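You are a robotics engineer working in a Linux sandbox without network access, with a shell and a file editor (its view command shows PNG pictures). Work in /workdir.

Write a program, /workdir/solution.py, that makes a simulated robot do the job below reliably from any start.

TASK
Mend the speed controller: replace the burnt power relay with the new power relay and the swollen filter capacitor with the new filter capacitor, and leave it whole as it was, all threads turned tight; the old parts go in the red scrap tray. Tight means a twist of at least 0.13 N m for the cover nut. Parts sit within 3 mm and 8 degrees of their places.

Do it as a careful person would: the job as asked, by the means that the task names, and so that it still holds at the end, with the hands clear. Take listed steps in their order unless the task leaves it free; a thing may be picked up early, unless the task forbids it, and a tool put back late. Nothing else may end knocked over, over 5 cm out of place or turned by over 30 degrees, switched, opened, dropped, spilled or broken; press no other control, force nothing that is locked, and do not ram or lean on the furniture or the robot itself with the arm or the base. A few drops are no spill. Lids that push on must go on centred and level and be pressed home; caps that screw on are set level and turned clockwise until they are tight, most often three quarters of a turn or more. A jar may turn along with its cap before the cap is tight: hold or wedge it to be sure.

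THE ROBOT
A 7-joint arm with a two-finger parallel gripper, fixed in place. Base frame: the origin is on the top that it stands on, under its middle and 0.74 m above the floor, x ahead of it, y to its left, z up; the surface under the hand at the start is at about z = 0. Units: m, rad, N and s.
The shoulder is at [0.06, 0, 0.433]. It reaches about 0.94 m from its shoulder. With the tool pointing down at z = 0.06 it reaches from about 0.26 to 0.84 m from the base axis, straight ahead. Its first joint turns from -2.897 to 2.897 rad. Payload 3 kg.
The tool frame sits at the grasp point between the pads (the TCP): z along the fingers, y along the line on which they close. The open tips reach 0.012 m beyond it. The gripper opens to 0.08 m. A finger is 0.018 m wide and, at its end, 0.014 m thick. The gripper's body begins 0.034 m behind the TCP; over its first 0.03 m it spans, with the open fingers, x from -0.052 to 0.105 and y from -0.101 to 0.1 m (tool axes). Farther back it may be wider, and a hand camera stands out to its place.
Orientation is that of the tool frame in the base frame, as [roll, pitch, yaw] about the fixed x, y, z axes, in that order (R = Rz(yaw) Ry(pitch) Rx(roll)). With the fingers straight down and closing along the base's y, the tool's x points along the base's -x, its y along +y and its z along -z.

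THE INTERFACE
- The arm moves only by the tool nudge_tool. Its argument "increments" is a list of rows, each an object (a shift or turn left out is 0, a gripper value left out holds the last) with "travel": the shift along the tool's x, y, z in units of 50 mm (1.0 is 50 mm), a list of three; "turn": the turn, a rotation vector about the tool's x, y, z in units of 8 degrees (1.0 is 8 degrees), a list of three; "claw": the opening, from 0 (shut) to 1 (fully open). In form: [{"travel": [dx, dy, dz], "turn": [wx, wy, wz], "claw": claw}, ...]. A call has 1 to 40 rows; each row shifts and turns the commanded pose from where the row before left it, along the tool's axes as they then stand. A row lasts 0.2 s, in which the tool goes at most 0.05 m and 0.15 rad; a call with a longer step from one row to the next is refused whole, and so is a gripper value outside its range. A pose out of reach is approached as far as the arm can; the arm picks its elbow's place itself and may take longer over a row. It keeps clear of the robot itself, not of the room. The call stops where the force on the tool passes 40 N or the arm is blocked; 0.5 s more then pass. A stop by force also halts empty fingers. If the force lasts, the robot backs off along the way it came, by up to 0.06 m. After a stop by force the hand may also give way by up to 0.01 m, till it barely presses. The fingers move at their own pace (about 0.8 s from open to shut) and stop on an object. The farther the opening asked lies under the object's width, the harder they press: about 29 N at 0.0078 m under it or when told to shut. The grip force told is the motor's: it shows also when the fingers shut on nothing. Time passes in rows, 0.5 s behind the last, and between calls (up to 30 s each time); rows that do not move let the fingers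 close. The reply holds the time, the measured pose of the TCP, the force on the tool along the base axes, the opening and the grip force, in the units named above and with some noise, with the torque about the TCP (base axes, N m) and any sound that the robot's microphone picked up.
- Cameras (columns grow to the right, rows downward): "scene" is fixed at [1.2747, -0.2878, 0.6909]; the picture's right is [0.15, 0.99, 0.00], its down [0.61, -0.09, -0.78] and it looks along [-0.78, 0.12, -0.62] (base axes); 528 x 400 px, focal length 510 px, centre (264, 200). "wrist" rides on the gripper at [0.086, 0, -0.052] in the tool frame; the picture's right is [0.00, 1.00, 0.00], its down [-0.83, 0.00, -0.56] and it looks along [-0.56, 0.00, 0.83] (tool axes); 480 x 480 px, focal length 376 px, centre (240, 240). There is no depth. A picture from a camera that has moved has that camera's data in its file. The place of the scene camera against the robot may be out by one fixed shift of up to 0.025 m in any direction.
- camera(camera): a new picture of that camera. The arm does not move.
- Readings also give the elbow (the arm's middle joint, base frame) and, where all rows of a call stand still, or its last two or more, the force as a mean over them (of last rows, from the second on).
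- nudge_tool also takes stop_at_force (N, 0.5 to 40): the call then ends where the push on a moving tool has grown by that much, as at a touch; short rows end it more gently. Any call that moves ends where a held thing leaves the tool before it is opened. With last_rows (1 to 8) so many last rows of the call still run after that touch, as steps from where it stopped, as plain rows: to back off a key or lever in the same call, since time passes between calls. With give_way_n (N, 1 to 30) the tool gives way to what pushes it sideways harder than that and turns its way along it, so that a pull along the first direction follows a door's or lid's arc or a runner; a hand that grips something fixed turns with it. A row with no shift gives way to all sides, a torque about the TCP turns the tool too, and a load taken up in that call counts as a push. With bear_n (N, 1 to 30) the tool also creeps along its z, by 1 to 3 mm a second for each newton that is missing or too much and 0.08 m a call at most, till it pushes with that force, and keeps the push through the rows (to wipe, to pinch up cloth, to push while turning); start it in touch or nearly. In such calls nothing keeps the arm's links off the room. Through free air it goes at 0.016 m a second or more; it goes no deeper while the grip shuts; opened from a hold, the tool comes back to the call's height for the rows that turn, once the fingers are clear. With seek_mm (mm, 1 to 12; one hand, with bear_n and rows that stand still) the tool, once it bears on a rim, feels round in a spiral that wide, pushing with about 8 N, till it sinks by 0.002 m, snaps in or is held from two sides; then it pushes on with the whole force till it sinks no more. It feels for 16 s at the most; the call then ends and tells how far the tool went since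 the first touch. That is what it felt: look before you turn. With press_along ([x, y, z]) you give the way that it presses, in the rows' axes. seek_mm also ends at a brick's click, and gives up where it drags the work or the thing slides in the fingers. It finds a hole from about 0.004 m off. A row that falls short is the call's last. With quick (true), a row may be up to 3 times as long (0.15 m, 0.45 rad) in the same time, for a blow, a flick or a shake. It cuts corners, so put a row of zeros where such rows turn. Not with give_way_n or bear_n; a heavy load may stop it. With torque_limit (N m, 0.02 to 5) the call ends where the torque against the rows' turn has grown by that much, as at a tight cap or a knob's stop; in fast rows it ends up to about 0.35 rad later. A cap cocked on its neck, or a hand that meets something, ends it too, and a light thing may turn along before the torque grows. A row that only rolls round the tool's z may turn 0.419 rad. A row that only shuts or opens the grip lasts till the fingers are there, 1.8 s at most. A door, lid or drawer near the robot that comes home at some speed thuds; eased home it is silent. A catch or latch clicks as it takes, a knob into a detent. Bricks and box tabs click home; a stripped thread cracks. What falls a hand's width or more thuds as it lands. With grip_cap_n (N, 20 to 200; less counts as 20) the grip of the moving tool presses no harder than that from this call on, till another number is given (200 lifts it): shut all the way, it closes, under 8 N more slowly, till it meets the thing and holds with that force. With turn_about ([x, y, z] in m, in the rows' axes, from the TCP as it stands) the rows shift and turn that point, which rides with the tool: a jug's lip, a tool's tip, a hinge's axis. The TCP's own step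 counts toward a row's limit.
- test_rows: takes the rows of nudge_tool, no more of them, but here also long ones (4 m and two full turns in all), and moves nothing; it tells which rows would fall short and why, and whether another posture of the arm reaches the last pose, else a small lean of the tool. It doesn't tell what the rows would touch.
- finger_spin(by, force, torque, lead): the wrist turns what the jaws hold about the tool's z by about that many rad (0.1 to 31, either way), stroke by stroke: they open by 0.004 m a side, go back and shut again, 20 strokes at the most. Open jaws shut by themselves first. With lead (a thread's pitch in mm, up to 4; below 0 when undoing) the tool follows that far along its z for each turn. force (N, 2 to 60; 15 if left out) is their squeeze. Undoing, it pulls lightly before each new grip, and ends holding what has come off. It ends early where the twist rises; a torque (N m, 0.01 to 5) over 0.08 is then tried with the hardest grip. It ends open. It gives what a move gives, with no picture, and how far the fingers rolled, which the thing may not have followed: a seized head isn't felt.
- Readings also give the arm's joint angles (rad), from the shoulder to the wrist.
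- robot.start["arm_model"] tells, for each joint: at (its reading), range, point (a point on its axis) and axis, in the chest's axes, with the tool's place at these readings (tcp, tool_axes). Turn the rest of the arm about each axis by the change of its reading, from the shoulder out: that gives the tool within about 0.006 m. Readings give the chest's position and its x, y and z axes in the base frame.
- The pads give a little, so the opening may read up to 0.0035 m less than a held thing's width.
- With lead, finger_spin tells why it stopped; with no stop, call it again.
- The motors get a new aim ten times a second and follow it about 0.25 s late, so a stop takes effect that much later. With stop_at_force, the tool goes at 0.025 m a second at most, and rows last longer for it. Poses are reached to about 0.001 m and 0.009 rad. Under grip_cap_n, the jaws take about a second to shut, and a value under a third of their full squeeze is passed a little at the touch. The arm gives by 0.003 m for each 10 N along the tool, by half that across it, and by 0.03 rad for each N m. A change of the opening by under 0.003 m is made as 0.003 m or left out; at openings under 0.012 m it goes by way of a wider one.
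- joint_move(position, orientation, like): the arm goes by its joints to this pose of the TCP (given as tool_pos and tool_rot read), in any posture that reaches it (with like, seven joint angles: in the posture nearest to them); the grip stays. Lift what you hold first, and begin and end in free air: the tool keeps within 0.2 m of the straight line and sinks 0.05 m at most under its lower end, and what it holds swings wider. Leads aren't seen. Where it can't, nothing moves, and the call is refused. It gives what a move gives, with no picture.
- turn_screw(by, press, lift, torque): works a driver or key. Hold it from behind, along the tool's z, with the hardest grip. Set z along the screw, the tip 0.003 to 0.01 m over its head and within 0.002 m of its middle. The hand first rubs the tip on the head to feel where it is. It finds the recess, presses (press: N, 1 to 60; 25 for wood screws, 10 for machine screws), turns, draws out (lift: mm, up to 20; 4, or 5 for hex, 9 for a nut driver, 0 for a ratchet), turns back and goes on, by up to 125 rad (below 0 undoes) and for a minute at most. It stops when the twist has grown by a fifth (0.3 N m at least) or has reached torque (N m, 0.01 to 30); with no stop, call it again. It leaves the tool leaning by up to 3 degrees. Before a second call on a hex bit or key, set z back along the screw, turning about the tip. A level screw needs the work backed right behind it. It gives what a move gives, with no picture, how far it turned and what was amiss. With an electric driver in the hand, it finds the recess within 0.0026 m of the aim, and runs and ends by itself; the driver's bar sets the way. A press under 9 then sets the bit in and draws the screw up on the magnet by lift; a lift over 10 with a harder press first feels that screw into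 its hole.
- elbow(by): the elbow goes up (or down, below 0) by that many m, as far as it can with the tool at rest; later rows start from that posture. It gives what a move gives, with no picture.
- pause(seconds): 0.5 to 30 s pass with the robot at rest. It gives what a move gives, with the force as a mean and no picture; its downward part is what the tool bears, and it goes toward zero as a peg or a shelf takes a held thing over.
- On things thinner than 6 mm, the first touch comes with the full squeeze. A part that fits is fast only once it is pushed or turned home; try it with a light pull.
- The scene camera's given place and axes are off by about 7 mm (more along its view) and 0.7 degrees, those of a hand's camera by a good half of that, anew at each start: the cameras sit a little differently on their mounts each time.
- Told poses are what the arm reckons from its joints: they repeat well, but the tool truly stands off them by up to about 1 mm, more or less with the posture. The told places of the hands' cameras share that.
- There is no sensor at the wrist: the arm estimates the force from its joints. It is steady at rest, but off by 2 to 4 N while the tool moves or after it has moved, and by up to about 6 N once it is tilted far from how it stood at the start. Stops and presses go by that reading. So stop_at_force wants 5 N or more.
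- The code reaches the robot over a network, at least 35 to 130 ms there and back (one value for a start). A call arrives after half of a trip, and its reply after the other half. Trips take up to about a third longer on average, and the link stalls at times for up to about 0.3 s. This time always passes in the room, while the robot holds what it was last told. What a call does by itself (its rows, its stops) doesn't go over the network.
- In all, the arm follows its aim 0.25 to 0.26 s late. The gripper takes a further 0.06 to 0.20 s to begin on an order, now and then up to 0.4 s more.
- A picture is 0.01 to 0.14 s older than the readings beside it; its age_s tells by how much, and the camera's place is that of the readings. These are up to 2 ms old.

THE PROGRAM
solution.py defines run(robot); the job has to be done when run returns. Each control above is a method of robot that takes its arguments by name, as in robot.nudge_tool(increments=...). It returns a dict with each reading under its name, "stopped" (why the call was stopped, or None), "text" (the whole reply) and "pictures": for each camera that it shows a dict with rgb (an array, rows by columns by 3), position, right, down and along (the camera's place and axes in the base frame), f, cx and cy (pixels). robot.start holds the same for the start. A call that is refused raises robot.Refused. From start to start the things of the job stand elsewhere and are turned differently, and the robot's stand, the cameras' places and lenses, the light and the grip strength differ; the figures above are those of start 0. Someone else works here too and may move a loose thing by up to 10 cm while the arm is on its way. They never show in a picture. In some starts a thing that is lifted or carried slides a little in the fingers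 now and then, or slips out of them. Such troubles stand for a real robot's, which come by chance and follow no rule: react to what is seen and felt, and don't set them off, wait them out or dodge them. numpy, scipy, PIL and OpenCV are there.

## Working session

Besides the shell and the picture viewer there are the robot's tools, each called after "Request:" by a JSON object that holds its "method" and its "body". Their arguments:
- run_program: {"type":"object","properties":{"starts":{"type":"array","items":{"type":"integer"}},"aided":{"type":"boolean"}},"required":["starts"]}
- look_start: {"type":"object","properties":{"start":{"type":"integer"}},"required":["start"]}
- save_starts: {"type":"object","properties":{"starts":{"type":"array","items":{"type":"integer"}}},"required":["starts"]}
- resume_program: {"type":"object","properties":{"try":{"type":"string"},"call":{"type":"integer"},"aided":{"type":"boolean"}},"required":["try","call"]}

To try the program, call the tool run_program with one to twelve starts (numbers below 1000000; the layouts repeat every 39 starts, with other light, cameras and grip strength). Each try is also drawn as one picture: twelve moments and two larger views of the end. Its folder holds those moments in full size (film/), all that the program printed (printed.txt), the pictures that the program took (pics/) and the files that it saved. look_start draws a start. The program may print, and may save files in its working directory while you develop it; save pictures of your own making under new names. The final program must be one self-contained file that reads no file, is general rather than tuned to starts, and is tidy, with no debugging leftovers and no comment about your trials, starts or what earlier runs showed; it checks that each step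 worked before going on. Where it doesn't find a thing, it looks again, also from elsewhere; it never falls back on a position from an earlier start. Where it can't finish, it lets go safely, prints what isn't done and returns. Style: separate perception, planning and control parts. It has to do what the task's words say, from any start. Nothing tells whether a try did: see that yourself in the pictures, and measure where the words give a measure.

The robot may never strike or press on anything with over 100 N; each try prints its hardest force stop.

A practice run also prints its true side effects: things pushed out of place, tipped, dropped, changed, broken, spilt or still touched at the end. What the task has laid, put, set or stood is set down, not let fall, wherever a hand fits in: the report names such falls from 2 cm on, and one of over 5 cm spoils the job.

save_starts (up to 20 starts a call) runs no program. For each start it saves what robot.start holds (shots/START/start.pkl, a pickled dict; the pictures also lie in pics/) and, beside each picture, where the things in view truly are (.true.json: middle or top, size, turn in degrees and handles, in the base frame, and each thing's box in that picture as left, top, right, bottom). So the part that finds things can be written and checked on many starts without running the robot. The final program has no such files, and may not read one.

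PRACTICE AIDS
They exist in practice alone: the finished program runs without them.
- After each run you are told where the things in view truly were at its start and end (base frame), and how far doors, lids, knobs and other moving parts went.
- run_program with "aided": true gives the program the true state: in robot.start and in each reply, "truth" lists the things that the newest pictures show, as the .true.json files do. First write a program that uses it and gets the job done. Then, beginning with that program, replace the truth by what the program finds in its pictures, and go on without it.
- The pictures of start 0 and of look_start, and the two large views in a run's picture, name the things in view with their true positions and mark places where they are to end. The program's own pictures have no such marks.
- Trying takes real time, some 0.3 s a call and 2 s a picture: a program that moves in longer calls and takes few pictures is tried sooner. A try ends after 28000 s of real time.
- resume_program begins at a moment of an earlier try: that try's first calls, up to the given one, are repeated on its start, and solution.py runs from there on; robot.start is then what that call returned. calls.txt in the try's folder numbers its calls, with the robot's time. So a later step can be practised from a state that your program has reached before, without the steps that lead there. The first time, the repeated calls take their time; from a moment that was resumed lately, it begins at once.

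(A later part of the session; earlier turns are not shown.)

Request:
{"method": "run_program", "body": {"starts": [39,40,42,44,45,46,47,49,50,54,65,69], "aided": true}}

```text
start 39: the program ran to its end; ended at 1288 s after 846 calls; force stops 0; side effects: none; picture: runs/028_start39/film.png
truly, at the start (base frame, m): vented cover middle [0.633, -0.3, 0.055], turned 135.0 degrees; cover nut middle [0.678, -0.346, 0.083], turned 135.0 degrees; cover nut middle [0.588, -0.255, 0.083], turned 135.0 degrees; new power relay middle [0.704, -0.383, 0.018], turned -162.0 degrees; new filter capacitor middle [0.562, -0.064, 0.019], turned -150.0 degrees; red scrap tray top [0.474, -0.191, 0.012], turned -45.0 degrees; scrap tray middle [0.474, -0.191, 0.019], turned 135.0 degrees
truly, at the end (base frame, m): vented cover middle [0.632, -0.299, 0.055], turned 135.0 degrees; cover nut middle [0.677, -0.345, 0.083], turned -97.0 degrees; cover nut middle [0.587, -0.254, 0.083], turned -130.0 degrees; burnt power relay middle [0.494, -0.213, 0.026], turned 150.0 degrees; swollen filter capacitor middle [0.45, -0.17, 0.029], turned 90.0 degrees; red scrap tray top [0.473, -0.19, 0.012], turned -45.0 degrees; scrap tray middle [0.473, -0.19, 0.019], turned 135.0 degrees; speed controller base middle [0.632, -0.299, 0.045], turned 135.0 degrees; repair jig middle [0.639, -0.293, 0.006], turned 135.0 degrees; speed controller leaflet middle [0.486, -0.487, 0.133], turned 135.0 degrees; yellow bench cloth middle [0.182, -0.235, 0.024], its own corners [[0.156, -0.301, 0.002], [0.09, -0.242, 0.021], [0.171, -0.141, 0.014], [0.214, -0.36, 0.001]], 17% lying open
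The controller is mended. 1288s setbacks 3

start 40: the program ran to its end; ended at 1503 s after 989 calls; force stops 1, the hardest at 40 N; side effects: none; picture: runs/028_start40/film.png
truly, at the start (base frame, m): vented cover middle [0.704, -0.371, 0.055], turned 135.0 degrees; cover nut middle [0.749, -0.416, 0.083], turned 135.0 degrees; cover nut middle [0.658, -0.326, 0.083], turned 135.0 degrees; new power relay middle [0.781, -0.248, 0.015], turned 121.0 degrees; new filter capacitor middle [0.612, -0.11, 0.019], turned -129.0 degrees; red scrap tray top [0.566, -0.219, 0.012], turned 136.0 degrees; yellow bench cloth middle [0.252, -0.306, 0.024], its own corners [[0.227, -0.371, 0.002], [0.161, -0.313, 0.021], [0.242, -0.212, 0.014], [0.285, -0.43, 0.001]], 17% lying open; speed controller leaflet middle [0.517, -0.544, 0.133], turned 140.0 degrees
truly, at the end (base frame, m): vented cover middle [0.726, -0.333, 0.059], turned -130.0 degrees; cover nut middle [0.765, -0.284, 0.092], turned 46.0 degrees; cover nut middle [0.684, -0.383, 0.084], turned -56.0 degrees; burnt power relay middle [0.586, -0.239, 0.026], turned 150.0 degrees; swollen filter capacitor middle [0.544, -0.197, 0.029], turned -90.0 degrees; red scrap tray top [0.566, -0.217, 0.012], turned 136.0 degrees; speed controller base middle [0.726, -0.332, 0.049], turned -129.0 degrees; repair jig middle [0.711, -0.363, 0.006], turned 135.0 degrees; speed controller leaflet middle [0.517, -0.544, 0.133], turned 140.0 degrees; scrap tray middle [0.566, -0.217, 0.019], turned -44.0 degrees
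Not done: tighten the second nut; check the bench 1503s setbacks 11

start 42: the program ran to its end; ended at 1609 s after 1026 calls; force stops 0; side effects: none; picture: runs/028_start42/film.png
truly, at the start (base frame, m): vented cover middle [0.371, 0.562, 0.055], turned -135.0 degrees; cover nut middle [0.417, 0.607, 0.083], turned -135.0 degrees; cover nut middle [0.326, 0.517, 0.083], turned -135.0 degrees; new power relay middle [0.291, 0.605, 0.018], turned 40.0 degrees; new filter capacitor middle [0.153, 0.494, 0.019], turned -54.0 degrees; red scrap tray top [0.262, 0.403, 0.012], turned 45.0 degrees; speed controller leaflet middle [0.566, 0.367, 0.133], turned -124.0 degrees; yellow bench cloth middle [0.306, 0.111, 0.024], its own corners [[0.372, 0.085, 0.002], [0.313, 0.02, 0.021], [0.212, 0.101, 0.014], [0.431, 0.143, 0.001]], 17% lying open; scrap tray middle [0.262, 0.403, 0.019], turned -135.0 degrees; speed controller base middle [0.371, 0.562, 0.045], turned -135.0 degrees
truly, at the end (base frame, m): vented cover middle [0.372, 0.564, 0.055], turned -135.0 degrees; cover nut middle [0.418, 0.608, 0.083], turned -132.0 degrees; cover nut middle [0.327, 0.518, 0.083], turned -5.0 degrees; burnt power relay middle [0.284, 0.425, 0.026], turned 30.0 degrees; swollen filter capacitor middle [0.244, 0.384, 0.023], turned -30.0 degrees; red scrap tray top [0.262, 0.404, 0.012], turned 45.0 degrees; scrap tray middle [0.262, 0.404, 0.019], turned -135.0 degrees; speed controller base middle [0.372, 0.563, 0.045], turned -135.0 degrees; repair jig middle [0.365, 0.57, 0.006], turned -135.0 degrees; speed controller leaflet middle [0.566, 0.367, 0.133], turned -124.0 degrees; yellow bench cloth middle [0.306, 0.111, 0.024], its own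 corners [[0.372, 0.085, 0.002], [0.313, 0.02, 0.021], [0.212, 0.101, 0.014], [0.431, 0.143, 0.001]], 17% lying open
The controller is mended. 1608s setbacks 6

start 44: the program ran to its end; ended at 1602 s after 1058 calls; force stops 0; side effects: none; picture: runs/028_start44/film.png
truly, at the start (base frame, m): vented cover middle [0.71, 0.085, 0.055], turned 180.0 degrees; cover nut middle [0.774, 0.085, 0.083], turned -180.0 degrees; cover nut middle [0.646, 0.085, 0.083], turned -180.0 degrees; new power relay middle [0.778, 0.184, 0.018], turned 75.0 degrees; new filter capacitor middle [0.48, 0.178, 0.019], turned -96.0 degrees; red scrap tray top [0.475, 0.082, 0.012], turned -100.0 degrees; scrap tray middle [0.475, 0.082, 0.019], turned 80.0 degrees; speed controller leaflet middle [0.686, -0.2, 0.133], turned 173.0 degrees; yellow bench cloth middle [0.345, -0.188, 0.024], its own corners [[0.373, -0.252, 0.002], [0.285, -0.257, 0.021], [0.271, -0.129, 0.014], [0.456, -0.253, 0.001]], 17% lying open; speed controller base middle [0.71, 0.085, 0.045], turned 180.0 degrees; repair jig middle [0.71, 0.095, 0.006], turned 180.0 degrees
truly, at the end (base frame, m): vented cover middle [0.709, 0.086, 0.055], turned 180.0 degrees; cover nut middle [0.773, 0.086, 0.083], turned -101.0 degrees; cover nut middle [0.645, 0.086, 0.083], turned 69.0 degrees; burnt power relay middle [0.481, 0.113, 0.026], turned -90.0 degrees; swollen filter capacitor middle [0.47, 0.053, 0.029], turned -150.0 degrees; red scrap tray top [0.475, 0.082, 0.012], turned -100.0 degrees; scrap tray middle [0.475, 0.082, 0.019], turned 80.0 degrees; speed controller base middle [0.709, 0.086, 0.045], turned 180.0 degrees; repair jig middle [0.71, 0.095, 0.006], turned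 180.0 degrees; yellow bench cloth middle [0.345, -0.188, 0.024], its own corners [[0.373, -0.252, 0.002], [0.285, -0.257, 0.021], [0.271, -0.129, 0.014], [0.456, -0.253, 0.001]], 17% lying open; speed controller leaflet middle [0.686, -0.2, 0.133], turned 173.0 degrees
The controller is mended. 1602s setbacks 6

start 45: the program ran to its end; ended at 1352 s after 882 calls; force stops 0; side effects: none; picture: runs/028_start45/film.png
truly, at the start (base frame, m): vented cover middle [0.668, -0.336, 0.055], turned 135.0 degrees; cover nut middle [0.714, -0.381, 0.083], turned 135.0 degrees; cover nut middle [0.623, -0.29, 0.083], turned 135.0 degrees; new power relay middle [0.636, -0.213, 0.018], turned 17.0 degrees; new filter capacitor middle [0.557, -0.15, 0.019], turned -150.0 degrees; red scrap tray top [0.509, -0.226, 0.012], turned -45.0 degrees; yellow bench cloth middle [0.217, -0.27, 0.024], its own corners [[0.191, -0.336, 0.002], [0.126, -0.277, 0.021], [0.207, -0.177, 0.014], [0.25, -0.395, 0.001]], 17% lying open; speed controller leaflet middle [0.473, -0.49, 0.133], turned 131.0 degrees
truly, at the end (base frame, m): vented cover middle [0.668, -0.334, 0.055], turned 135.0 degrees; cover nut middle [0.713, -0.38, 0.083], turned 20.0 degrees; burnt power relay middle [0.53, -0.246, 0.026], turned -59.0 degrees; swollen filter capacitor middle [0.489, -0.203, 0.029], turned -90.0 degrees; red scrap tray top [0.509, -0.225, 0.012], turned -45.0 degrees; scrap tray middle [0.509, -0.225, 0.019], turned 135.0 degrees; speed controller base middle [0.668, -0.334, 0.045], turned 135.0 degrees; repair jig middle [0.675, -0.328, 0.006], turned 135.0 degrees; speed controller leaflet middle [0.473, -0.49, 0.133], turned 131.0 degrees; yellow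 bench cloth middle [0.217, -0.27, 0.024], its own corners [[0.191, -0.336, 0.002], [0.126, -0.277, 0.021], [0.207, -0.177, 0.014], [0.25, -0.395, 0.001]], 17% lying open
The controller is mended. 1352s setbacks 3

start 46: the program ran to its end; ended at 1467 s after 967 calls; force stops 0; side effects: none; picture: runs/028_start46/film.png
truly, at the start (base frame, m): vented cover middle [0.407, 0.597, 0.055], turned -135.0 degrees; cover nut middle [0.452, 0.643, 0.083], turned -135.0 degrees; cover nut middle [0.361, 0.552, 0.083], turned -135.0 degrees; new power relay middle [0.318, 0.691, 0.018], turned 1.0 degrees; new filter capacitor middle [0.206, 0.538, 0.019], turned -54.0 degrees; red scrap tray top [0.267, 0.457, 0.012], turned -138.0 degrees; speed controller leaflet middle [0.618, 0.429, 0.133], turned -137.0 degrees; scrap tray middle [0.267, 0.457, 0.019], turned 42.0 degrees; yellow bench cloth middle [0.341, 0.146, 0.024], its own corners [[0.407, 0.121, 0.002], [0.348, 0.055, 0.021], [0.248, 0.136, 0.014], [0.466, 0.179, 0.001]], 17% lying open; speed controller base middle [0.407, 0.597, 0.045], turned -135.0 degrees; repair jig middle [0.4, 0.604, 0.006], turned -135.0 degrees
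truly, at the end (base frame, m): vented cover middle [0.408, 0.597, 0.055], turned -135.0 degrees; cover nut middle [0.453, 0.643, 0.083], turned -119.0 degrees; cover nut middle [0.362, 0.553, 0.083], turned 106.0 degrees; burnt power relay middle [0.29, 0.48, 0.022], turned -30.0 degrees; swollen filter capacitor middle [0.245, 0.439, 0.029], turned -17.0 degrees; red scrap tray top [0.267, 0.458, 0.012], turned -138.0 degrees; scrap tray middle [0.267, 0.458, 0.019], turned 42.0 degrees; speed controller base middle [0.408, 0.598, 0.045], turned -135.0 degrees; repair jig middle [0.4, 0.605, 0.006], turned -135.0 degrees; yellow bench cloth middle [0.341, 0.146, 0.024], its own corners [[0.407, 0.121, 0.002], [0.348, 0.055, 0.021], [0.248, 0.136, 0.014], [0.466, 0.179, 0.001]], 17% lying open; speed controller leaflet middle [0.618, 0.429, 0.133], turned -137.0 degrees
The controller is mended. 1467s setbacks 6

start 47: the program ran to its end; ended at 1492 s after 870 calls; force stops 0; side effects: none; picture: runs/028_start47/film.png
truly, at the start (base frame, m): vented cover middle [0.407, 0.668, 0.055], turned -135.0 degrees; cover nut middle [0.452, 0.713, 0.083], turned -135.0 degrees; cover nut middle [0.361, 0.623, 0.083], turned -135.0 degrees; new power relay middle [0.27, 0.643, 0.018], turned 145.0 degrees; new filter capacitor middle [0.146, 0.58, 0.019], turned -95.0 degrees; red scrap tray top [0.274, 0.513, 0.012], turned -142.0 degrees
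truly, at the end (base frame, m): vented cover middle [0.407, 0.666, 0.055], turned -135.0 degrees; cover nut middle [0.452, 0.711, 0.083], turned -172.0 degrees; cover nut middle [0.361, 0.621, 0.083], turned 41.0 degrees; burnt power relay middle [0.253, 0.494, 0.026], turned 60.0 degrees; swollen filter capacitor middle [0.298, 0.53, 0.029], turned 144.0 degrees; red scrap tray top [0.274, 0.512, 0.012], turned -142.0 degrees; scrap tray middle [0.274, 0.512, 0.019], turned 38.0 degrees; speed controller base middle [0.407, 0.666, 0.045], turned -135.0 degrees; repair jig middle [0.4, 0.674, 0.006], turned -135.0 degrees; speed controller leaflet middle [0.581, 0.474, 0.133], turned -137.0 degrees; yellow bench cloth middle [0.341, 0.217, 0.024], its own corners [[0.407, 0.191, 0.002], [0.348, 0.126, 0.021], [0.248, 0.207, 0.014], [0.466, 0.249, 0.001]], 17% lying open
The controller is mended. 1492s setbacks 2

start 49: the simulator could not run this start; take another

start 50: the program ran to its end; ended at 1472 s after 925 calls; force stops 0; side effects: none; picture: runs/028_start50/film.png
truly, at the start (base frame, m): vented cover middle [0.407, 0.527, 0.055], turned -135.0 degrees; cover nut middle [0.452, 0.572, 0.083], turned -135.0 degrees; cover nut middle [0.361, 0.481, 0.083], turned -135.0 degrees; new power relay middle [0.267, 0.598, 0.014], turned -80.0 degrees; new filter capacitor middle [0.208, 0.436, 0.023], turned -135.0 degrees; red scrap tray top [0.267, 0.348, 0.012], turned -115.0 degrees; scrap tray middle [0.267, 0.348, 0.019], turned 65.0 degrees; speed controller base middle [0.407, 0.527, 0.045], turned -135.0 degrees
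truly, at the end (base frame, m): vented cover middle [0.408, 0.527, 0.055], turned -135.0 degrees; cover nut middle [0.453, 0.572, 0.083], turned -59.0 degrees; cover nut middle [0.362, 0.482, 0.083], turned 169.0 degrees; burnt power relay middle [0.255, 0.321, 0.026], turned -120.0 degrees; swollen filter capacitor middle [0.282, 0.377, 0.029], turned 0.0 degrees; red scrap tray top [0.268, 0.348, 0.012], turned -115.0 degrees; scrap tray middle [0.268, 0.348, 0.019], turned 65.0 degrees; speed controller base middle [0.408, 0.527, 0.045], turned -135.0 degrees; repair jig middle [0.4, 0.534, 0.006], turned -135.0 degrees; speed controller leaflet middle [0.619, 0.33, 0.133], turned -128.0 degrees; yellow bench cloth middle [0.341, 0.075, 0.024], its own corners [[0.407, 0.05, 0.002], [0.348, -0.016, 0.021], [0.248, 0.065, 0.014], [0.466, 0.108, 0.001]], 17% lying open
The controller is mended. 1472s setbacks 4

start 54: the program ran to its end; ended at 1489 s after 991 calls; force stops 0; side effects: none; picture: runs/028_start54/film.png
truly, at the start (base frame, m): vented cover middle [0.66, 0.035, 0.055], turned 180.0 degrees; cover nut middle [0.724, 0.035, 0.083], turned -180.0 degrees; cover nut middle [0.596, 0.035, 0.083], turned -180.0 degrees; new power relay middle [0.792, 0.069, 0.018], turned 81.0 degrees; new filter capacitor middle [0.477, 0.137, 0.019], turned -99.0 degrees; red scrap tray top [0.47, 0.0, 0.012], turned 0.0 degrees; scrap tray middle [0.47, 0.0, 0.019], turned 180.0 degrees
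truly, at the end (base frame, m): vented cover middle [0.662, 0.035, 0.055], turned 180.0 degrees; cover nut middle [0.725, 0.035, 0.083], turned -166.0 degrees; cover nut middle [0.597, 0.035, 0.083], turned 135.0 degrees; burnt power relay middle [0.442, -0.001, 0.026], turned 180.0 degrees; swollen filter capacitor middle [0.503, -0.001, 0.029], turned -60.0 degrees; red scrap tray top [0.471, 0.0, 0.012], turned 0.0 degrees; scrap tray middle [0.471, 0.0, 0.019], turned 180.0 degrees; speed controller base middle [0.661, 0.035, 0.045], turned 180.0 degrees; repair jig middle [0.661, 0.045, 0.006], turned 180.0 degrees; speed controller leaflet middle [0.659, -0.24, 0.133], turned 180.0 degrees; yellow bench cloth middle [0.295, -0.238, 0.024], its own corners [[0.323, -0.302, 0.002], [0.235, -0.307, 0.021], [0.221, -0.179, 0.014], [0.406, -0.303, 0.001]], 17% lying open
The controller is mended. 1489s setbacks 6

start 65: the program ran to its end; ended at 845 s after 570 calls; force stops 0; side effects: none; picture: runs/028_start65/film.png
truly, at the start (base frame, m): vented cover middle [0.633, -0.3, 0.055], turned 135.0 degrees; cover nut middle [0.678, -0.346, 0.083], turned 135.0 degrees; cover nut middle [0.588, -0.255, 0.083], turned 135.0 degrees; new power relay middle [0.713, -0.398, 0.018], turned 66.0 degrees; new filter capacitor middle [0.52, -0.074, 0.019], turned -152.0 degrees; red scrap tray top [0.474, -0.191, 0.012], turned -45.0 degrees; scrap tray middle [0.474, -0.191, 0.019], turned 135.0 degrees; speed controller base middle [0.633, -0.3, 0.045], turned 135.0 degrees; speed controller leaflet middle [0.427, -0.504, 0.133], turned 126.0 degrees; repair jig middle [0.64, -0.293, 0.006], turned 135.0 degrees; yellow bench cloth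 middle [0.182, -0.235, 0.024], its own corners [[0.156, -0.301, 0.002], [0.09, -0.242, 0.021], [0.171, -0.141, 0.014], [0.214, -0.36, 0.001]], 17% lying open
truly, at the end (base frame, m): vented cover middle [0.442, 0.075, 0.035], turned -155.0 degrees; cover nut middle [0.681, -0.114, 0.007], turned -40.0 degrees; cover nut middle [0.597, -0.138, 0.015], turned -127.0 degrees; new power relay middle [0.663, -0.303, 0.046], turned 135.0 degrees; new filter capacitor middle [0.523, -0.071, 0.019], turned 32.0 degrees; burnt power relay middle [0.493, -0.212, 0.026], turned -60.0 degrees; swollen filter capacitor middle [0.452, -0.168, 0.029], turned 90.0 degrees; red scrap tray top [0.474, -0.191, 0.012], turned -45.0 degrees; scrap tray middle [0.474, -0.191, 0.019], turned 135.0 degrees; speed controller base middle [0.632, -0.301, 0.045], turned 135.0 degrees; repair jig middle [0.64, -0.293, 0.006], turned 135.0 degrees; yellow bench cloth middle [0.182, -0.235, 0.024], its own corners [[0.156, -0.301, 0.002], [0.09, -0.242, 0.021], [0.171, -0.141, 0.014], [0.214, -0.36, 0.001]], 17% lying open; speed controller leaflet middle [0.427, -0.504, 0.133], turned 126.0 degrees
Not done: fit the new capacitor; put the cover back; tighten 845s setbacks 8

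start 69: the program ran to its end; ended at 746 s after 473 calls; force stops 0; side effects: none; picture: runs/028_start69/film.png
truly, at the start (base frame, m): vented cover middle [0.66, 0.235, 0.055], turned 180.0 degrees; cover nut middle [0.724, 0.235, 0.083], turned -180.0 degrees; cover nut middle [0.596, 0.235, 0.083], turned -180.0 degrees; new power relay middle [0.728, 0.324, 0.018], turned -15.0 degrees; new filter capacitor middle [0.425, 0.306, 0.019], turned -104.0 degrees; red scrap tray top [0.47, 0.2, 0.012], turned 0.0 degrees; scrap tray middle [0.47, 0.2, 0.019], turned 180.0 degrees
truly, at the end (base frame, m): vented cover middle [0.28, 0.342, 0.035], turned -110.0 degrees; cover nut middle [0.598, 0.404, 0.007], turned -128.0 degrees; cover nut middle [0.52, 0.323, 0.015], turned -6.0 degrees; new power relay middle [0.584, 0.315, 0.022], turned -128.0 degrees; new filter capacitor middle [0.426, 0.304, 0.019], turned -61.0 degrees; burnt power relay middle [0.501, 0.199, 0.026], turned 179.0 degrees; swollen filter capacitor middle [0.634, 0.254, 0.049], turned -180.0 degrees; red scrap tray top [0.47, 0.2, 0.012], turned 0.0 degrees; speed controller base middle [0.66, 0.234, 0.045], turned -180.0 degrees; repair jig middle [0.66, 0.245, 0.006], turned -180.0 degrees; scrap tray middle [0.47, 0.2, 0.019], turned -180.0 degrees; speed controller leaflet middle [0.631, -0.024, 0.133], turned 178.0 degrees
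Not done: fit the new relay; scrap the swollen capacitor; fi 746s setbacks 7
```

```bash
cd /workdir && ls && ls runs 2>/dev/null | tail -20; cat dev/sb.sh; cat dev/lg.sh; dev/sb.sh 28 | head -120
```

```text
dev
pics
runs
shots
solution.py
src
start0
tmp
027_start32
027_start33
027_start34
027_start35
027_start36
027_start37
027_start38
027_start4
027_start9
028_start39
028_start40
028_start42
028_start44
028_start45
028_start46
028_start47
028_start50
028_start54
028_start65
028_start69
#!/bin/bash
# sb.sh run: setbacks of all starts of a run
for d in $(ls -d /workdir/runs/$(printf %03d $1)_start* | sort -V); do echo "== ${d##*_}"; grep -E 'PRINT|Traceback|INJECT' $d/log.txt | sed 's/  */ /g; s/PRINT //' | awk '{k=$0; sub(/^ ?[0-9]+ [0-9.]+ /,"",k); if(k==p){n++}else{if(p!="")print c" "substr(p,1,110)(n>1?" x"n:""); p=k;n=1;c=$1}} END{print c" "substr(p,1,60)(n>1?" x"n:"")}' | grep -v 'is mended' | sed 's/ slipped out of the fingers/ SLIP/; s/ is not where it was/ GONE/'; done
#!/bin/bash
# lg.sh run start from to [width]
f=$(printf "/workdir/runs/%03d_start%d/log.txt" $1 $2)
awk -v a=${3:-0} -v b=${4:-99999} '$1>=a && $1<=b' $f | sed 's/stopped in row [0-9]*: the force on the tool changed by as much as was aske*d*/touch/; s/nudge_tool //; s/  */ /g; s/\[ /[/g' | grep -v "${SKIP:-^$}" | cut -c1-${5:-150}
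== start39
82 INJECT first nut [139.5 -91.2 66.4] up0 yaw-135
84 take off the first nut: the first nut SLIP
520 INJECT first nut [ 63.7 -0.9 147.8] up1 yaw149
522 tighten the first nut: the first nut SLIP
556 INJECT first nut [ 63.6 -0.3 144.6] up1 yaw69
558 tighten the first nut: the first nut SLIP
== start40
425 INJECT new capacitor [240.2 -91.2 53.6] up90 yaw11
427 fit the new capacitor: the new capacitor SLIP
461 INJECT new capacitor [ 243.1 -154.5 48.9] up22 yaw118
463 fit the new capacitor: the new capacitor SLIP
558 INJECT new capacitor [ 26.5 -19.6 106.5] up0 yaw-131
560 fit the new capacitor: the new capacitor SLIP
655 put the cover back: the cover GONE
881 INJECT second nut [-63.2 -0.5 147.1] up2 yaw-17
883 tighten the second nut: the second nut SLIP
916 tighten the second nut: the hand gets to no place for the second nut
922 tighten the second nut: the second nut SLIP
955 tighten the second nut: the hand gets to no place for the second nut
958 tighten the second nut: the hand did not get through
964 tighten the second nut: the second nut SLIP
986 tighten the second nut: the hand finds no way to move the second nut
989 Not done: tighten the second nut; check the bench
== start42
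297 INJECT new relay [-23.3 -19.3 105.9] up0 yaw-83
299 fit the new relay: the new relay SLIP
336 INJECT new relay [-24.2 -20. 105.6] up0 yaw-40
338 fit the new relay: the new relay SLIP
372 INJECT new relay [-24.8 -19.9 95.5] up0 yaw-58
374 fit the new relay: the new relay SLIP
474 INJECT swollen capacitor [ 67.7 -8.8 136.3] up1 yaw-11
476 scrap the swollen capacitor: the swollen capacitor SLIP
694 INJECT first nut [ 69.7 -82.7 100.7] up1 yaw1
696 tighten the first nut: the first nut SLIP
732 INJECT first nut [177.8 -90.3 100.6] up90 yaw-83
734 tighten the first nut: the first nut SLIP
== start44
84 INJECT first nut [140.1 -90. 52.8] up0 yaw-180
86 take off the first nut: the first nut SLIP
166 INJECT second nut [ 38.7 -170.2 60.6] up0 yaw-150
168 take off the second nut: the second nut SLIP
211 INJECT cover [ 88.8 -74.9 115.6] up1 yaw20
213 take off the cover: the cover SLIP
247 INJECT cover [ 290.7 -129.7 66.5] up5 yaw57
249 take off the cover: the cover SLIP
344 INJECT new relay [-69.3 -98.7 53.8] up90 yaw-104
346 fit the new relay: the new relay SLIP
412 INJECT new relay [120.4 -89.9 73.3] up13 yaw-150
414 fit the new relay: the new relay SLIP
== start45
235 INJECT new relay [108.7 -62.9 66.8] up90 yaw-119
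237 fit the new relay: the new relay SLIP
334 INJECT new relay [-24.2 -20.9 105.7] up0 yaw-36
336 fit the new relay: the new relay SLIP
471 INJECT new capacitor [163.5 -75.7 52. ] up90 yaw13
473 fit the new capacitor: the new capacitor SLIP
== start46
205 INJECT burnt relay [-22.5 -19.4 89.8] up1 yaw-0
207 scrap the burnt relay: the burnt relay SLIP
242 INJECT burnt relay [ 80.8 -25. 107.3] up0 yaw-173
244 scrap the burnt relay: the burnt relay SLIP
313 INJECT new relay [100.1 -90.1 67.2] up90 yaw41
315 fit the new relay: the new relay SLIP
350 INJECT new relay [ 94.4 -95.4 66.9] up90 yaw59
352 fit the new relay: the new relay SLIP
484 INJECT swollen capacitor [227.7 -2.1 100.2] up0 yaw135
486 scrap the swollen capacitor: the swollen capacitor SLIP
520 INJECT swollen capacitor [226.8 -1.4 61.8] up0 yaw119
522 scrap the swollen capacitor: the swollen capacitor SLIP
== start47
83 INJECT first nut [143.2 -69.4 75.6] up3 yaw-50
85 take off the first nut: the first nut SLIP
305 INJECT new relay [ 99.4 -90.3 68.2] up90 yaw65
307 fit the new relay: the new relay SLIP
== start50
176 INJECT cover [-160.6 19.9 100.2] up0 yaw-90
178 take off the cover: the cover SLIP
212 INJECT burnt relay [-25.7 -20.4 106.8] up1 yaw-0
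214 scrap the burnt relay: the burnt relay SLIP
339 INJECT new relay [ 16.9 -48.9 87.6] up1 yaw8
341 fit the new relay: the new relay SLIP
635 INJECT first nut [ 66.5 -8.6 142.4] up0 yaw-89
637 tighten the first nut: the first nut SLIP
== start54
148 INJECT second nut [ -41. -170.7 77.5] up0 yaw120
150 take off the second nut: the second nut SLIP
254 INJECT new relay [-132.8 -34.9 65.3] up90 yaw-98
256 fit the new relay: the new relay SLIP
448 INJECT new capacitor [181.4 -93.3 53.1] up89 yaw-42
450 fit the new capacitor: the new capacitor SLIP
514 INJECT new capacitor [111.6 -65.2 73.4] up1 yaw157
516 fit the new capacitor: the new capacitor SLIP
550 INJECT new capacitor [110.6 -64.4 72.3] up0 yaw180
552 fit the new capacitor: the new capacitor SLIP
700 INJECT first nut [ 52.4 -130.9 67.8] up1 yaw119
702 tighten the first nut: the first nut SLIP
== start65
148 INJECT second nut [ 97. -167.2 90.2] up0 yaw73
150 take off the second nut: the second nut SLIP
406 INJECT new capacitor [238.5 -84.1 52.9] up90 yaw78
408 fit the new capacitor: the new capacitor SLIP
440 fit the new capacitor: something is in the way to the new capacitor x6
570 Not done: fit the new capacitor; put the cover back; tighten
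== start69
243 INJECT new relay [ 21.5 -74.5 71.5] up86 yaw-38
245 fit the new relay: the new relay SLIP
298 INJECT new relay [ 66.9 -87.6 68.9] up115 yaw26
300 fit the new relay: the new relay SLIP
353 fit the new relay: the new relay GONE
393 fit the new relay: the new relay is nowhere to be seen
418 fit the new relay: the new relay GONE x3
473 Not done: fit the new relay; scrap the swollen capacitor; fi
```

```bash
cd /workdir && cat src/00_head.py src/10_things.py
```

```text
"""Mend the speed controller: open it, swap the relay and the capacitor, close it again.

The file has five parts: geometry, the models of the things, perception, planning and control,
followed by the job itself. Poses are 4 x 4 matrices in the base frame unless said otherwise.
The bench frame lies on the table under the middle of the controller, with x along the
controller towards the scrap tray's end of the jig and y towards the leaflet.
"""
import itertools

import cv2
import numpy as np
from scipy.optimize import least_squares
from scipy.spatial.transform import Rotation


class Setback(Exception):
    """A step did not work out; it may be tried again."""


# ------------------------------------------------------------------------------------------------
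# Geometry
# ------------------------------------------------------------------------------------------------

X, Y, Z = np.eye(3)
DEG = np.pi / 180


def frame(position=(0, 0, 0), rotation=np.eye(3)):
    pose = np.eye(4)
    pose[:3, :3], pose[:3, 3] = rotation, position
    return pose


def turn(vector):
    """The rotation matrix of a rotation vector."""
    return Rotation.from_rotvec(vector).as_matrix()


def turn_vector(rotation):
    return Rotation.from_matrix(rotation).as_rotvec()


def level(position, yaw=0.0):
    """An upright pose."""
    return frame(position, turn(yaw * Z))


def yaw_of(pose):
    return np.arctan2(pose[1, 0], pose[0, 0])


def inverse(pose):
    return frame(-pose[:3, :3].T @ pose[:3, 3], pose[:3, :3].T)


def carry(pose, points):
    return np.asarray(points, float) @ pose[:3, :3].T + pose[:3, 3]


def shifted(pose, offset):
    return frame(pose[:3, 3] + offset, pose[:3, :3])


def nudged(pose, step):
    """The pose shifted by step[:3] and turned about its own origin by step[3:]."""
    return frame(pose[:3, 3] + step[:3], turn(step[3:]) @ pose[:3, :3])


def gap(pose, other):
    """The distance and the angle between two poses."""
    return (np.linalg.norm(pose[:3, 3] - other[:3, 3]),
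            np.linalg.norm(turn_vector(pose[:3, :3].T @ other[:3, :3])))


def unit(vector):
    return vector / np.linalg.norm(vector, axis=-1, keepdims=True)


def least_turn(start, end):
    """The smallest rotation that takes one unit vector to another."""
    axis = np.cross(start, end)
    sine = np.linalg.norm(axis)
    return turn(axis / max(sine, 1e-12) * np.arctan2(sine, start @ end))


def hand_axes(heading, tilt=0.0):
    """Tool axes with the fingers down. The camera looks along the heading; a tilt lifts it."""
    return turn(heading * Z) @ np.diag([-1.0, 1.0, -1.0]) @ turn(tilt * Y)


class Block:
    """A box in space, given by its corners in the axes of a pose."""

    def __init__(self, pose, low, high, colour=None):
        low, high = np.array(low, float), np.array(high, float)
        self.pose = pose @ frame((low + high) / 2)
        self.half = (high - low) / 2
        self.colour = colour
        self.top = self.pose[2, 3] + np.abs(self.pose[2, :3]) @ self.half

    def distance(self, points):
        """How far the points lie outside of the box (below 0 inside)."""
        beyond = np.abs((points - self.pose[:3, 3]) @ self.pose[:3, :3]) - self.half
        outside = np.sqrt((np.maximum(beyond, 0) ** 2).sum(axis=-1))
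        return outside + np.minimum(beyond.max(axis=-1), 0)

    def edge_points(self):
        corners = np.array(list(itertools.product((-1, 1), repeat=3))) * self.half
        ends = [(a, b) for a, b in itertools.combinations(corners, 2) if (a != b).sum() == 1]
        return carry(self.pose, np.vstack([np.linspace(a, b, 8) for a, b in ends]))

    def may_hide(self, eye, point):
        """False if one face of the box has both the eye and the point on its outer side."""
        eye, point = carry(inverse(self.pose), [eye, point])
        return not ((np.minimum(eye, point) > self.half) | (np.maximum(eye, point) < -self.half)).any()

    def hides(self, eye, points):
        """Whether the box stands between the eye and each point."""
        start = (eye - self.pose[:3, 3]) @ self.pose[:3, :3]
        way = (points - eye) @ self.pose[:3, :3] + 1e-12
        near, far = (-self.half - start) / way, (self.half - start) / way
        enter, leave = np.minimum(near, far).max(axis=-1), np.maximum(near, far).min(axis=-1)
        return (enter < leave) & (enter < 1) & (leave > 0)


# ------------------------------------------------------------------------------------------------
# The things
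# ------------------------------------------------------------------------------------------------

def circle(radius, corners=24):
    angles = np.arange(corners) * 2 * np.pi / corners
    return radius * np.c_[np.cos(angles), np.sin(angles)]


def oblong(half_x, half_y, bevel=0.0005):
    x, y = half_x - bevel, half_y - bevel
    return np.array([(half_x, -y), (half_x, y), (x, half_y), (-x, half_y),
                     (-half_x, y), (-half_x, -y), (-x, -half_y), (x, -half_y)])


class Solid:
    """A nearly convex body made of a stack of outlines.

    The colours are those of its bottom, of each band between two outlines and of its top.
    "vague" stands for faces whose colour depends too much on the light to be of use.
    """

    def __init__(self, layers, colours, middle=(0, 0)):
        count = len(layers[0][1])
        self.corners = np.vstack([np.c_[outline + middle, np.full(count, z)] for z, outline in layers])
        ring = np.arange(count)
        self.faces, face_colours = [ring[::-1]], [colours[0]]
        for band in range(len(layers) - 1):
            for a, b in zip(ring, np.roll(ring, -1)):
                self.faces.append(np.array([a, b, b + count, a + count]) + band * count)
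                face_colours.append(colours[band + 1])
        self.faces.append(ring + (len(layers) - 1) * count)
        self.colours = np.array(face_colours + [colours[-1]])
        self.middles = np.array([self.corners[face].mean(axis=0) for face in self.faces])
        self.normals = unit(np.array([np.cross(self.corners[face], self.corners[np.roll(face, -1)]).sum(axis=0)
                                      for face in self.faces]))
        owner = {(a, b): index for index, face in enumerate(self.faces)
                 for a, b in zip(face, np.roll(face, -1))}
        self.edges = np.array(list(owner))
        self.own_face = np.array(list(owner.values()))
        self.other_face = np.array([owner[b, a] for a, b in owner])

    def facing(self, eye):
        """How squarely each face is turned to an eye in the body's own axes; below 0 it is hidden."""
        return (unit(eye - self.middles) * self.normals).sum(axis=1)

    def border(self, eye, colour):
        """The ends of the edges round what shows in that colour, anticlockwise as seen."""
        showing = self.facing(eye) > 0
        seen = showing & (self.colours == colour)
        beyond = ~seen & ~(showing & (self.colours == "vague"))
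        return self.corners[self.edges[seen[self.own_face] & beyond[self.other_face]]]


def prism(outline, low, high, colour, middle=(0, 0), sides=None):
    """A mark: an upright prism and its colour."""
    return Solid([(low, outline), (high, outline)], [colour, sides or colour, colour], middle), colour


class Kind:
    """The size and the looks of a thing, about its own middle and with its own z up.

    Its marks are the coloured patches whose borders are measured, each a solid and a colour;
    the first is its body. A mark without a colour only hides what lies behind it.
    """

    def __init__(self, half, marks, is_round=False):
        self.half, self.marks, self.is_round = np.array(half), marks, is_round
        self.colour = marks[0][1]

    def extent(self, pose, way=Z):
        """How far the thing reaches from its middle along a direction."""
        share = np.abs(way @ pose[:3, :3])
        if self.is_round:
            return self.half[0] * np.hypot(share[0], share[1]) + self.half[2] * share[2]
        return self.half @ share

    def up(self, pose):
        """The direction, in its own axes, that points up when it settles flat from that pose."""
        way = pose[2, :3]
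        if self.is_round and abs(way[2]) < 0.7:
            return unit(way * [1, 1, 0])
        index = 2 if self.is_round else np.argmax(np.abs(way))
        return np.sign(way[index]) * np.eye(3)[index]

    def resting(self, pose, floor):
        """The nearest pose in which it lies flat on a floor of that height."""
        flat = frame(pose[:3, 3], least_turn(pose[:3, :3] @ self.up(pose), Z) @ pose[:3, :3])
        flat[2, 3] = floor + self.extent(flat)
        return flat

    def rests(self):
        """The ways in which it may lie on a level top, at every twelfth of a turn that matters."""
        on_end = [np.eye(3), turn(np.pi * X)]
        on_side = [turn(np.pi / 2 * X)] + ([] if self.is_round else [turn(np.pi / 2 * Y)])
        ways = itertools.chain(itertools.product(on_end, range(1 if self.is_round else 6)),
                               itertools.product(on_side, range(12)))
        return [turn(30 * DEG * step * Z) @ way for way, step in ways]


def relay_kind():
    outer, inner = oblong(0.014, 0.01, 0.0011), oblong(0.0129, 0.0089, 1e-5)
    layers = [(-0.014, outer), (-0.007, outer), (-0.00699, inner), (-0.0058, outer), (0.0129, outer), (0.014, inner)]
    return Kind((0.014, 0.01, 0.014), [(Solid(layers, ["black"] * 3 + ["orange"] * 4), "orange")])


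def capacitor_kind(top_colour):
    layers = [(-0.015, circle(0.0103)), (-0.0143, circle(0.011)), (0.0143, circle(0.011)),
              (0.015, circle(0.0103)), (0.01502, circle(0.0092))]
    return Kind((0.011, 0.011, 0.015), [(Solid(layers, ["blue"] * 5 + [top_colour]), "blue")], is_round=True)


def nut_disc(x=0.0, z=0.0):
    layers = [(-0.0035, 0.0103), (-0.003, 0.0109), (0.0059, 0.0109), (0.0065, 0.0103), (0.00651, 0.0025)]
    return Solid([(z + height, circle(radius)) for height, radius in layers], ["red"] * 5 + ["bore"], (x, 0))


# Heights are above the table; places are in the bench frame.
JIG_LOW, JIG_HIGH = (-0.3, -0.13, 0.0), (0.3, 0.11, 0.008)
JIG_TOP = JIG_HIGH[2]
BOARD_TOP, SOCKET_TOP = 0.032, 0.038
COVER_SEAT, COVER_HALF_HEIGHT = 0.048, 0.028
FAN_HALF, FAN_HEIGHT = 0.02, 0.015
STUD_X, STUD_TOP = 0.064, 0.083
NUT_SEAT, NUT_ON_TIP = 0.0825, 0.088
THREAD_PITCH = 0.0008
TRAY_WALL = 0.004
RELAY_PLACE, CAPACITOR_PLACE = (-0.024, -0.02), (0.026, -0.02)
LEAFLET_WIDTH, LEAFLET_LENGTH, LEAFLET_LEAN = 0.42, 0.297, 26.6 * DEG

RELAY = relay_kind()
CAPACITOR = capacitor_kind("silver")
SWOLLEN_CAPACITOR = capacitor_kind("brown")
NUT = Kind((0.011, 0.011, 0.0065), [(nut_disc(), "red"), (prism(circle(0.007), -0.0065, -0.0035, "brass")[0], None)],
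           is_round=True)
TRAY = Kind((0.063, 0.048, 0.011), [prism(oblong(0.063, 0.048), -0.011, 0.011, "red")])
SHELL_MARKS = [
    prism(oblong(0.08, 0.052, 0.002), -COVER_HALF_HEIGHT, COVER_HALF_HEIGHT, "slate", sides="vague"),
    prism(oblong(FAN_HALF, FAN_HALF, 0.002), COVER_HALF_HEIGHT, COVER_HALF_HEIGHT + 0.0125, "not slate",
          sides="vague")]
COVER = Kind((0.08, 0.052, COVER_HALF_HEIGHT), SHELL_MARKS + [
    prism(circle(0.0035), COVER_HALF_HEIGHT - 0.0001, COVER_HALF_HEIGHT, "not slate", (x, 0))
    for x in (STUD_X, -STUD_X)])
CLOSED_COVER = Kind(COVER.half, SHELL_MARKS + [
    (nut_disc(x, NUT_SEAT - COVER_SEAT), "red") for x in (STUD_X, -STUD_X)])

# The fixtures have their origin on the board's top, or at the stud's tip.
BOARD = Kind((0.072, 0.044, 0), [prism(oblong(0.072, 0.044, 0.002), -0.0001, 0, "green")])
RELAY_SOCKET = Kind((0.016, 0.012, 0), [prism(oblong(0.016, 0.012), 0, SOCKET_TOP - BOARD_TOP, "not green")])
CAPACITOR_SOCKET = Kind((0.0135, 0.0135, 0), [prism(circle(0.0135), 0, SOCKET_TOP - BOARD_TOP, "not green")],
                        is_round=True)
STUD = Kind((0.0025, 0.0025, 0), [(Solid(
    [(-0.007, circle(0.0025)), (-0.004, circle(0.0025)), (-0.0007, circle(0.0025)), (0, circle(0.0018))],
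    ["vague", "vague"] + ["not slate"] * 3), "not slate")], is_round=True)


class Thing:
    """One thing on the bench: its pose (None while it is lost), or how it lies in the hand."""

    def __init__(self, name, kind, fitted=False):
        self.name, self.kind, self.fitted = name, kind, fitted
        self.pose = self.in_hand = None
        self.last_axes = np.eye(3)
        self.has_fallen = False

    def lose(self):
        self.last_axes, self.pose, self.in_hand, self.fitted = self.pose[:3, :3], None, None, False

    def find(self, pose):
        """Note a new sighting. The cover looks the same from both ends, so it counts as turned least."""
        if pose is not None:
            before = self.last_axes if self.pose is None else self.pose[:3, :3]
            reverse = self.kind is COVER and pose[:3, 0] @ before[:, 0] < 0
            self.pose = pose @ level((0, 0, 0), np.pi * reverse)

    @property
    def place(self):
        return self.pose[:3, 3]

    @property
    def upright(self):
        return self.pose[2, 2] > 0.9

    def blocks(self):
        pose, half, colour = self.pose, self.kind.half, self.kind.colour
        x, y, z = half
        if self.kind is COVER:
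            return [Block(pose, -half, half, colour),
                    Block(pose, (-FAN_HALF, -FAN_HALF, z), (FAN_HALF, FAN_HALF, z + FAN_HEIGHT))]
        if self.kind is TRAY:
            walls = [Block(side, low, half, colour) for side in (pose, pose @ level((0, 0, 0), np.pi))
                     for low in ((x - TRAY_WALL, -y, -z), (-x, y - TRAY_WALL, -z))]
            return walls + [Block(pose, -half, (x, y, TRAY_WALL - z), colour)]
        return [Block(pose, -half, half, colour)]


class World:
    """What is known of the bench."""

    def __init__(self):
        self.bench = None
        self.leaflet = None
        self.chart, self.bare_table = None, None
        self.cover = Thing("cover", COVER, fitted=True)
        self.nuts = [Thing(name, NUT, fitted=True) for name in ("first nut", "second nut")]
        self.old_relay = Thing("burnt relay", RELAY, fitted=True)
        self.old_capacitor = Thing("swollen capacitor", SWOLLEN_CAPACITOR, fitted=True)
        self.new_relay = Thing("new relay", RELAY)
        self.new_capacitor = Thing("new capacitor", CAPACITOR)
        self.tray = Thing("scrap tray", TRAY)
        self.things = [self.cover, self.tray, *self.nuts, self.new_relay, self.new_capacitor,
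                       self.old_relay, self.old_capacitor]
        self.old_one = {self.new_relay: self.old_relay, self.new_capacitor: self.old_capacitor}

    def set_bench(self, bench):
        """Place the controller, and with it all that is fitted to it."""
        for thing in self.things:
            if thing.fitted and thing.pose is not None:
                thing.pose = bench @ inverse(self.bench) @ thing.pose
        self.bench = bench

    def assume_closed(self, bench):
        """Place the controller as it is before the repair."""
        self.bench = bench
        self.cover.pose = bench @ frame((0, 0, COVER_SEAT))
        for nut, x in zip(self.nuts, (STUD_X, -STUD_X)):
            nut.pose = bench @ frame((x, 0, NUT_SEAT))
        for part, place in ((self.old_relay, RELAY_PLACE), (self.old_capacitor, CAPACITOR_PLACE)):
            part.pose = bench @ frame((*place, BOARD_TOP + part.kind.half[2]))

    def ground(self):
        """The table and the jig."""
        table = Block(np.eye(4), (-2, -2, -1), (2, 2, 0))
        return [table] if self.bench is None else [table, Block(self.bench, JIG_LOW, JIG_HIGH)]

    def ground_height(self, points):
        local = carry(inverse(self.bench), points)[..., :2]
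        return JIG_TOP * ((local > JIG_LOW[:2]) & (local < JIG_HIGH[:2])).all(axis=-1)

    def floor_under(self, point, thing):
        """The height of what the thing would lie on at that place."""
        def over(pose, half):
            return pose is not None and (np.abs(carry(inverse(pose), point)) < half)[:2].all()

        if thing.kind not in (COVER, TRAY):
            if self.cover.in_hand is None and over(self.cover.pose, COVER.half):
                return self.cover.pose[2, 3] + COVER_HALF_HEIGHT
            if over(self.tray.pose, TRAY.half):
                return self.tray.pose[2, 3] - TRAY.half[2] + TRAY_WALL
            if over(self.bench, BOARD.half):
                return BOARD_TOP
        return float(self.ground_height(point))

    def may_be_covered(self, thing):
        """Whether the loose cover may have come to lie over a thing."""
        cover = self.cover
        if thing is cover or cover not in self.loose():
            return False
        return cover.pose is None or cover.blocks()[0].distance(thing.place + 0.01 * Z) < 0.012

    def on_controller(self, thing):
        return (np.abs(carry(inverse(self.bench), thing.place)) < COVER.half + 0.012)[:2].all()

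    def in_tray(self, pose):
        if pose is None or self.tray.pose is None:
            return False
        return (np.abs(carry(inverse(self.tray.pose), pose[:3, 3])) < TRAY.half + [-0.01, -0.01, 0.005]).all()

    def controller(self):
        """The controller without its cover, its nuts and the parts that plug in."""
        pieces = [((-0.083, -0.055, 0), (0.083, 0.055, 0.02)), ((-0.078, -0.05, 0), (0.078, 0.05, BOARD_TOP)),
                  ((-0.053, 0.019, 0), (0.003, 0.041, 0.058)), ((0.017, 0.015, 0), (0.043, 0.041, 0.056), "orange")]
        for (x, y), half, top in ((RELAY_PLACE, RELAY_SOCKET.half, SOCKET_TOP), ((STUD_X, 0), (0.005, 0.005), STUD_TOP),
                                  (CAPACITOR_PLACE, CAPACITOR_SOCKET.half, SOCKET_TOP),
                                  ((-STUD_X, 0), (0.005, 0.005), STUD_TOP)):
            pieces.append(((x - half[0], y - half[1], 0), (x + half[0], y + half[1], top)))
        return [Block(self.bench, *piece) for piece in pieces]

    def surroundings(self):
        """The robot's own stand, the leaflet and the clutter at the back of the bench."""
        blocks = [Block(np.eye(4), (-0.21, -0.13, 0), (0.16, 0.26, 0.1)),
                  Block(np.eye(4), (-0.12, -0.08, 0), (0.14, 0.08, 0.42)),
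                  Block(np.eye(4), (-0.19, 0.15, 0), (-0.08, 0.26, 0.9))]
        if self.bench is None:
            return blocks + [Block(np.eye(4), (0.2, -1, 0), (1.2, 1, 0.27))]
        blocks.append(Block(self.bench, (-0.5, 0.19, 0), (0.48, 0.5, 0.06)))
        if self.leaflet is None:
            unsure = self.bench @ frame((0, 0.09, 0), turn(-LEAFLET_LEAN * X))
            return blocks + [Block(unsure, (-0.33, 0, 0), (0.33, 0.2, LEAFLET_LENGTH), "any")]
        side = LEAFLET_WIDTH / 2 + 0.04
        return blocks + [Block(self.leaflet, (-side, -0.004, 0), (side, 0.15, LEAFLET_LENGTH + 0.005), "any")]

    def obstacles(self, but=()):
        """All that stands on the ground, but for these things and what is in the hand."""
        blocks = self.surroundings() + ([] if self.bench is None else self.controller())
        for thing in self.things:
            if thing.pose is not None and thing.in_hand is None and thing not in but:
                blocks += thing.blocks()
        return blocks

    def loose(self):
        return [thing for thing in self.things if not thing.fitted and thing.in_hand is None]

    def held(self):
        return next((thing for thing in self.things if thing.in_hand is not None), None)
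```

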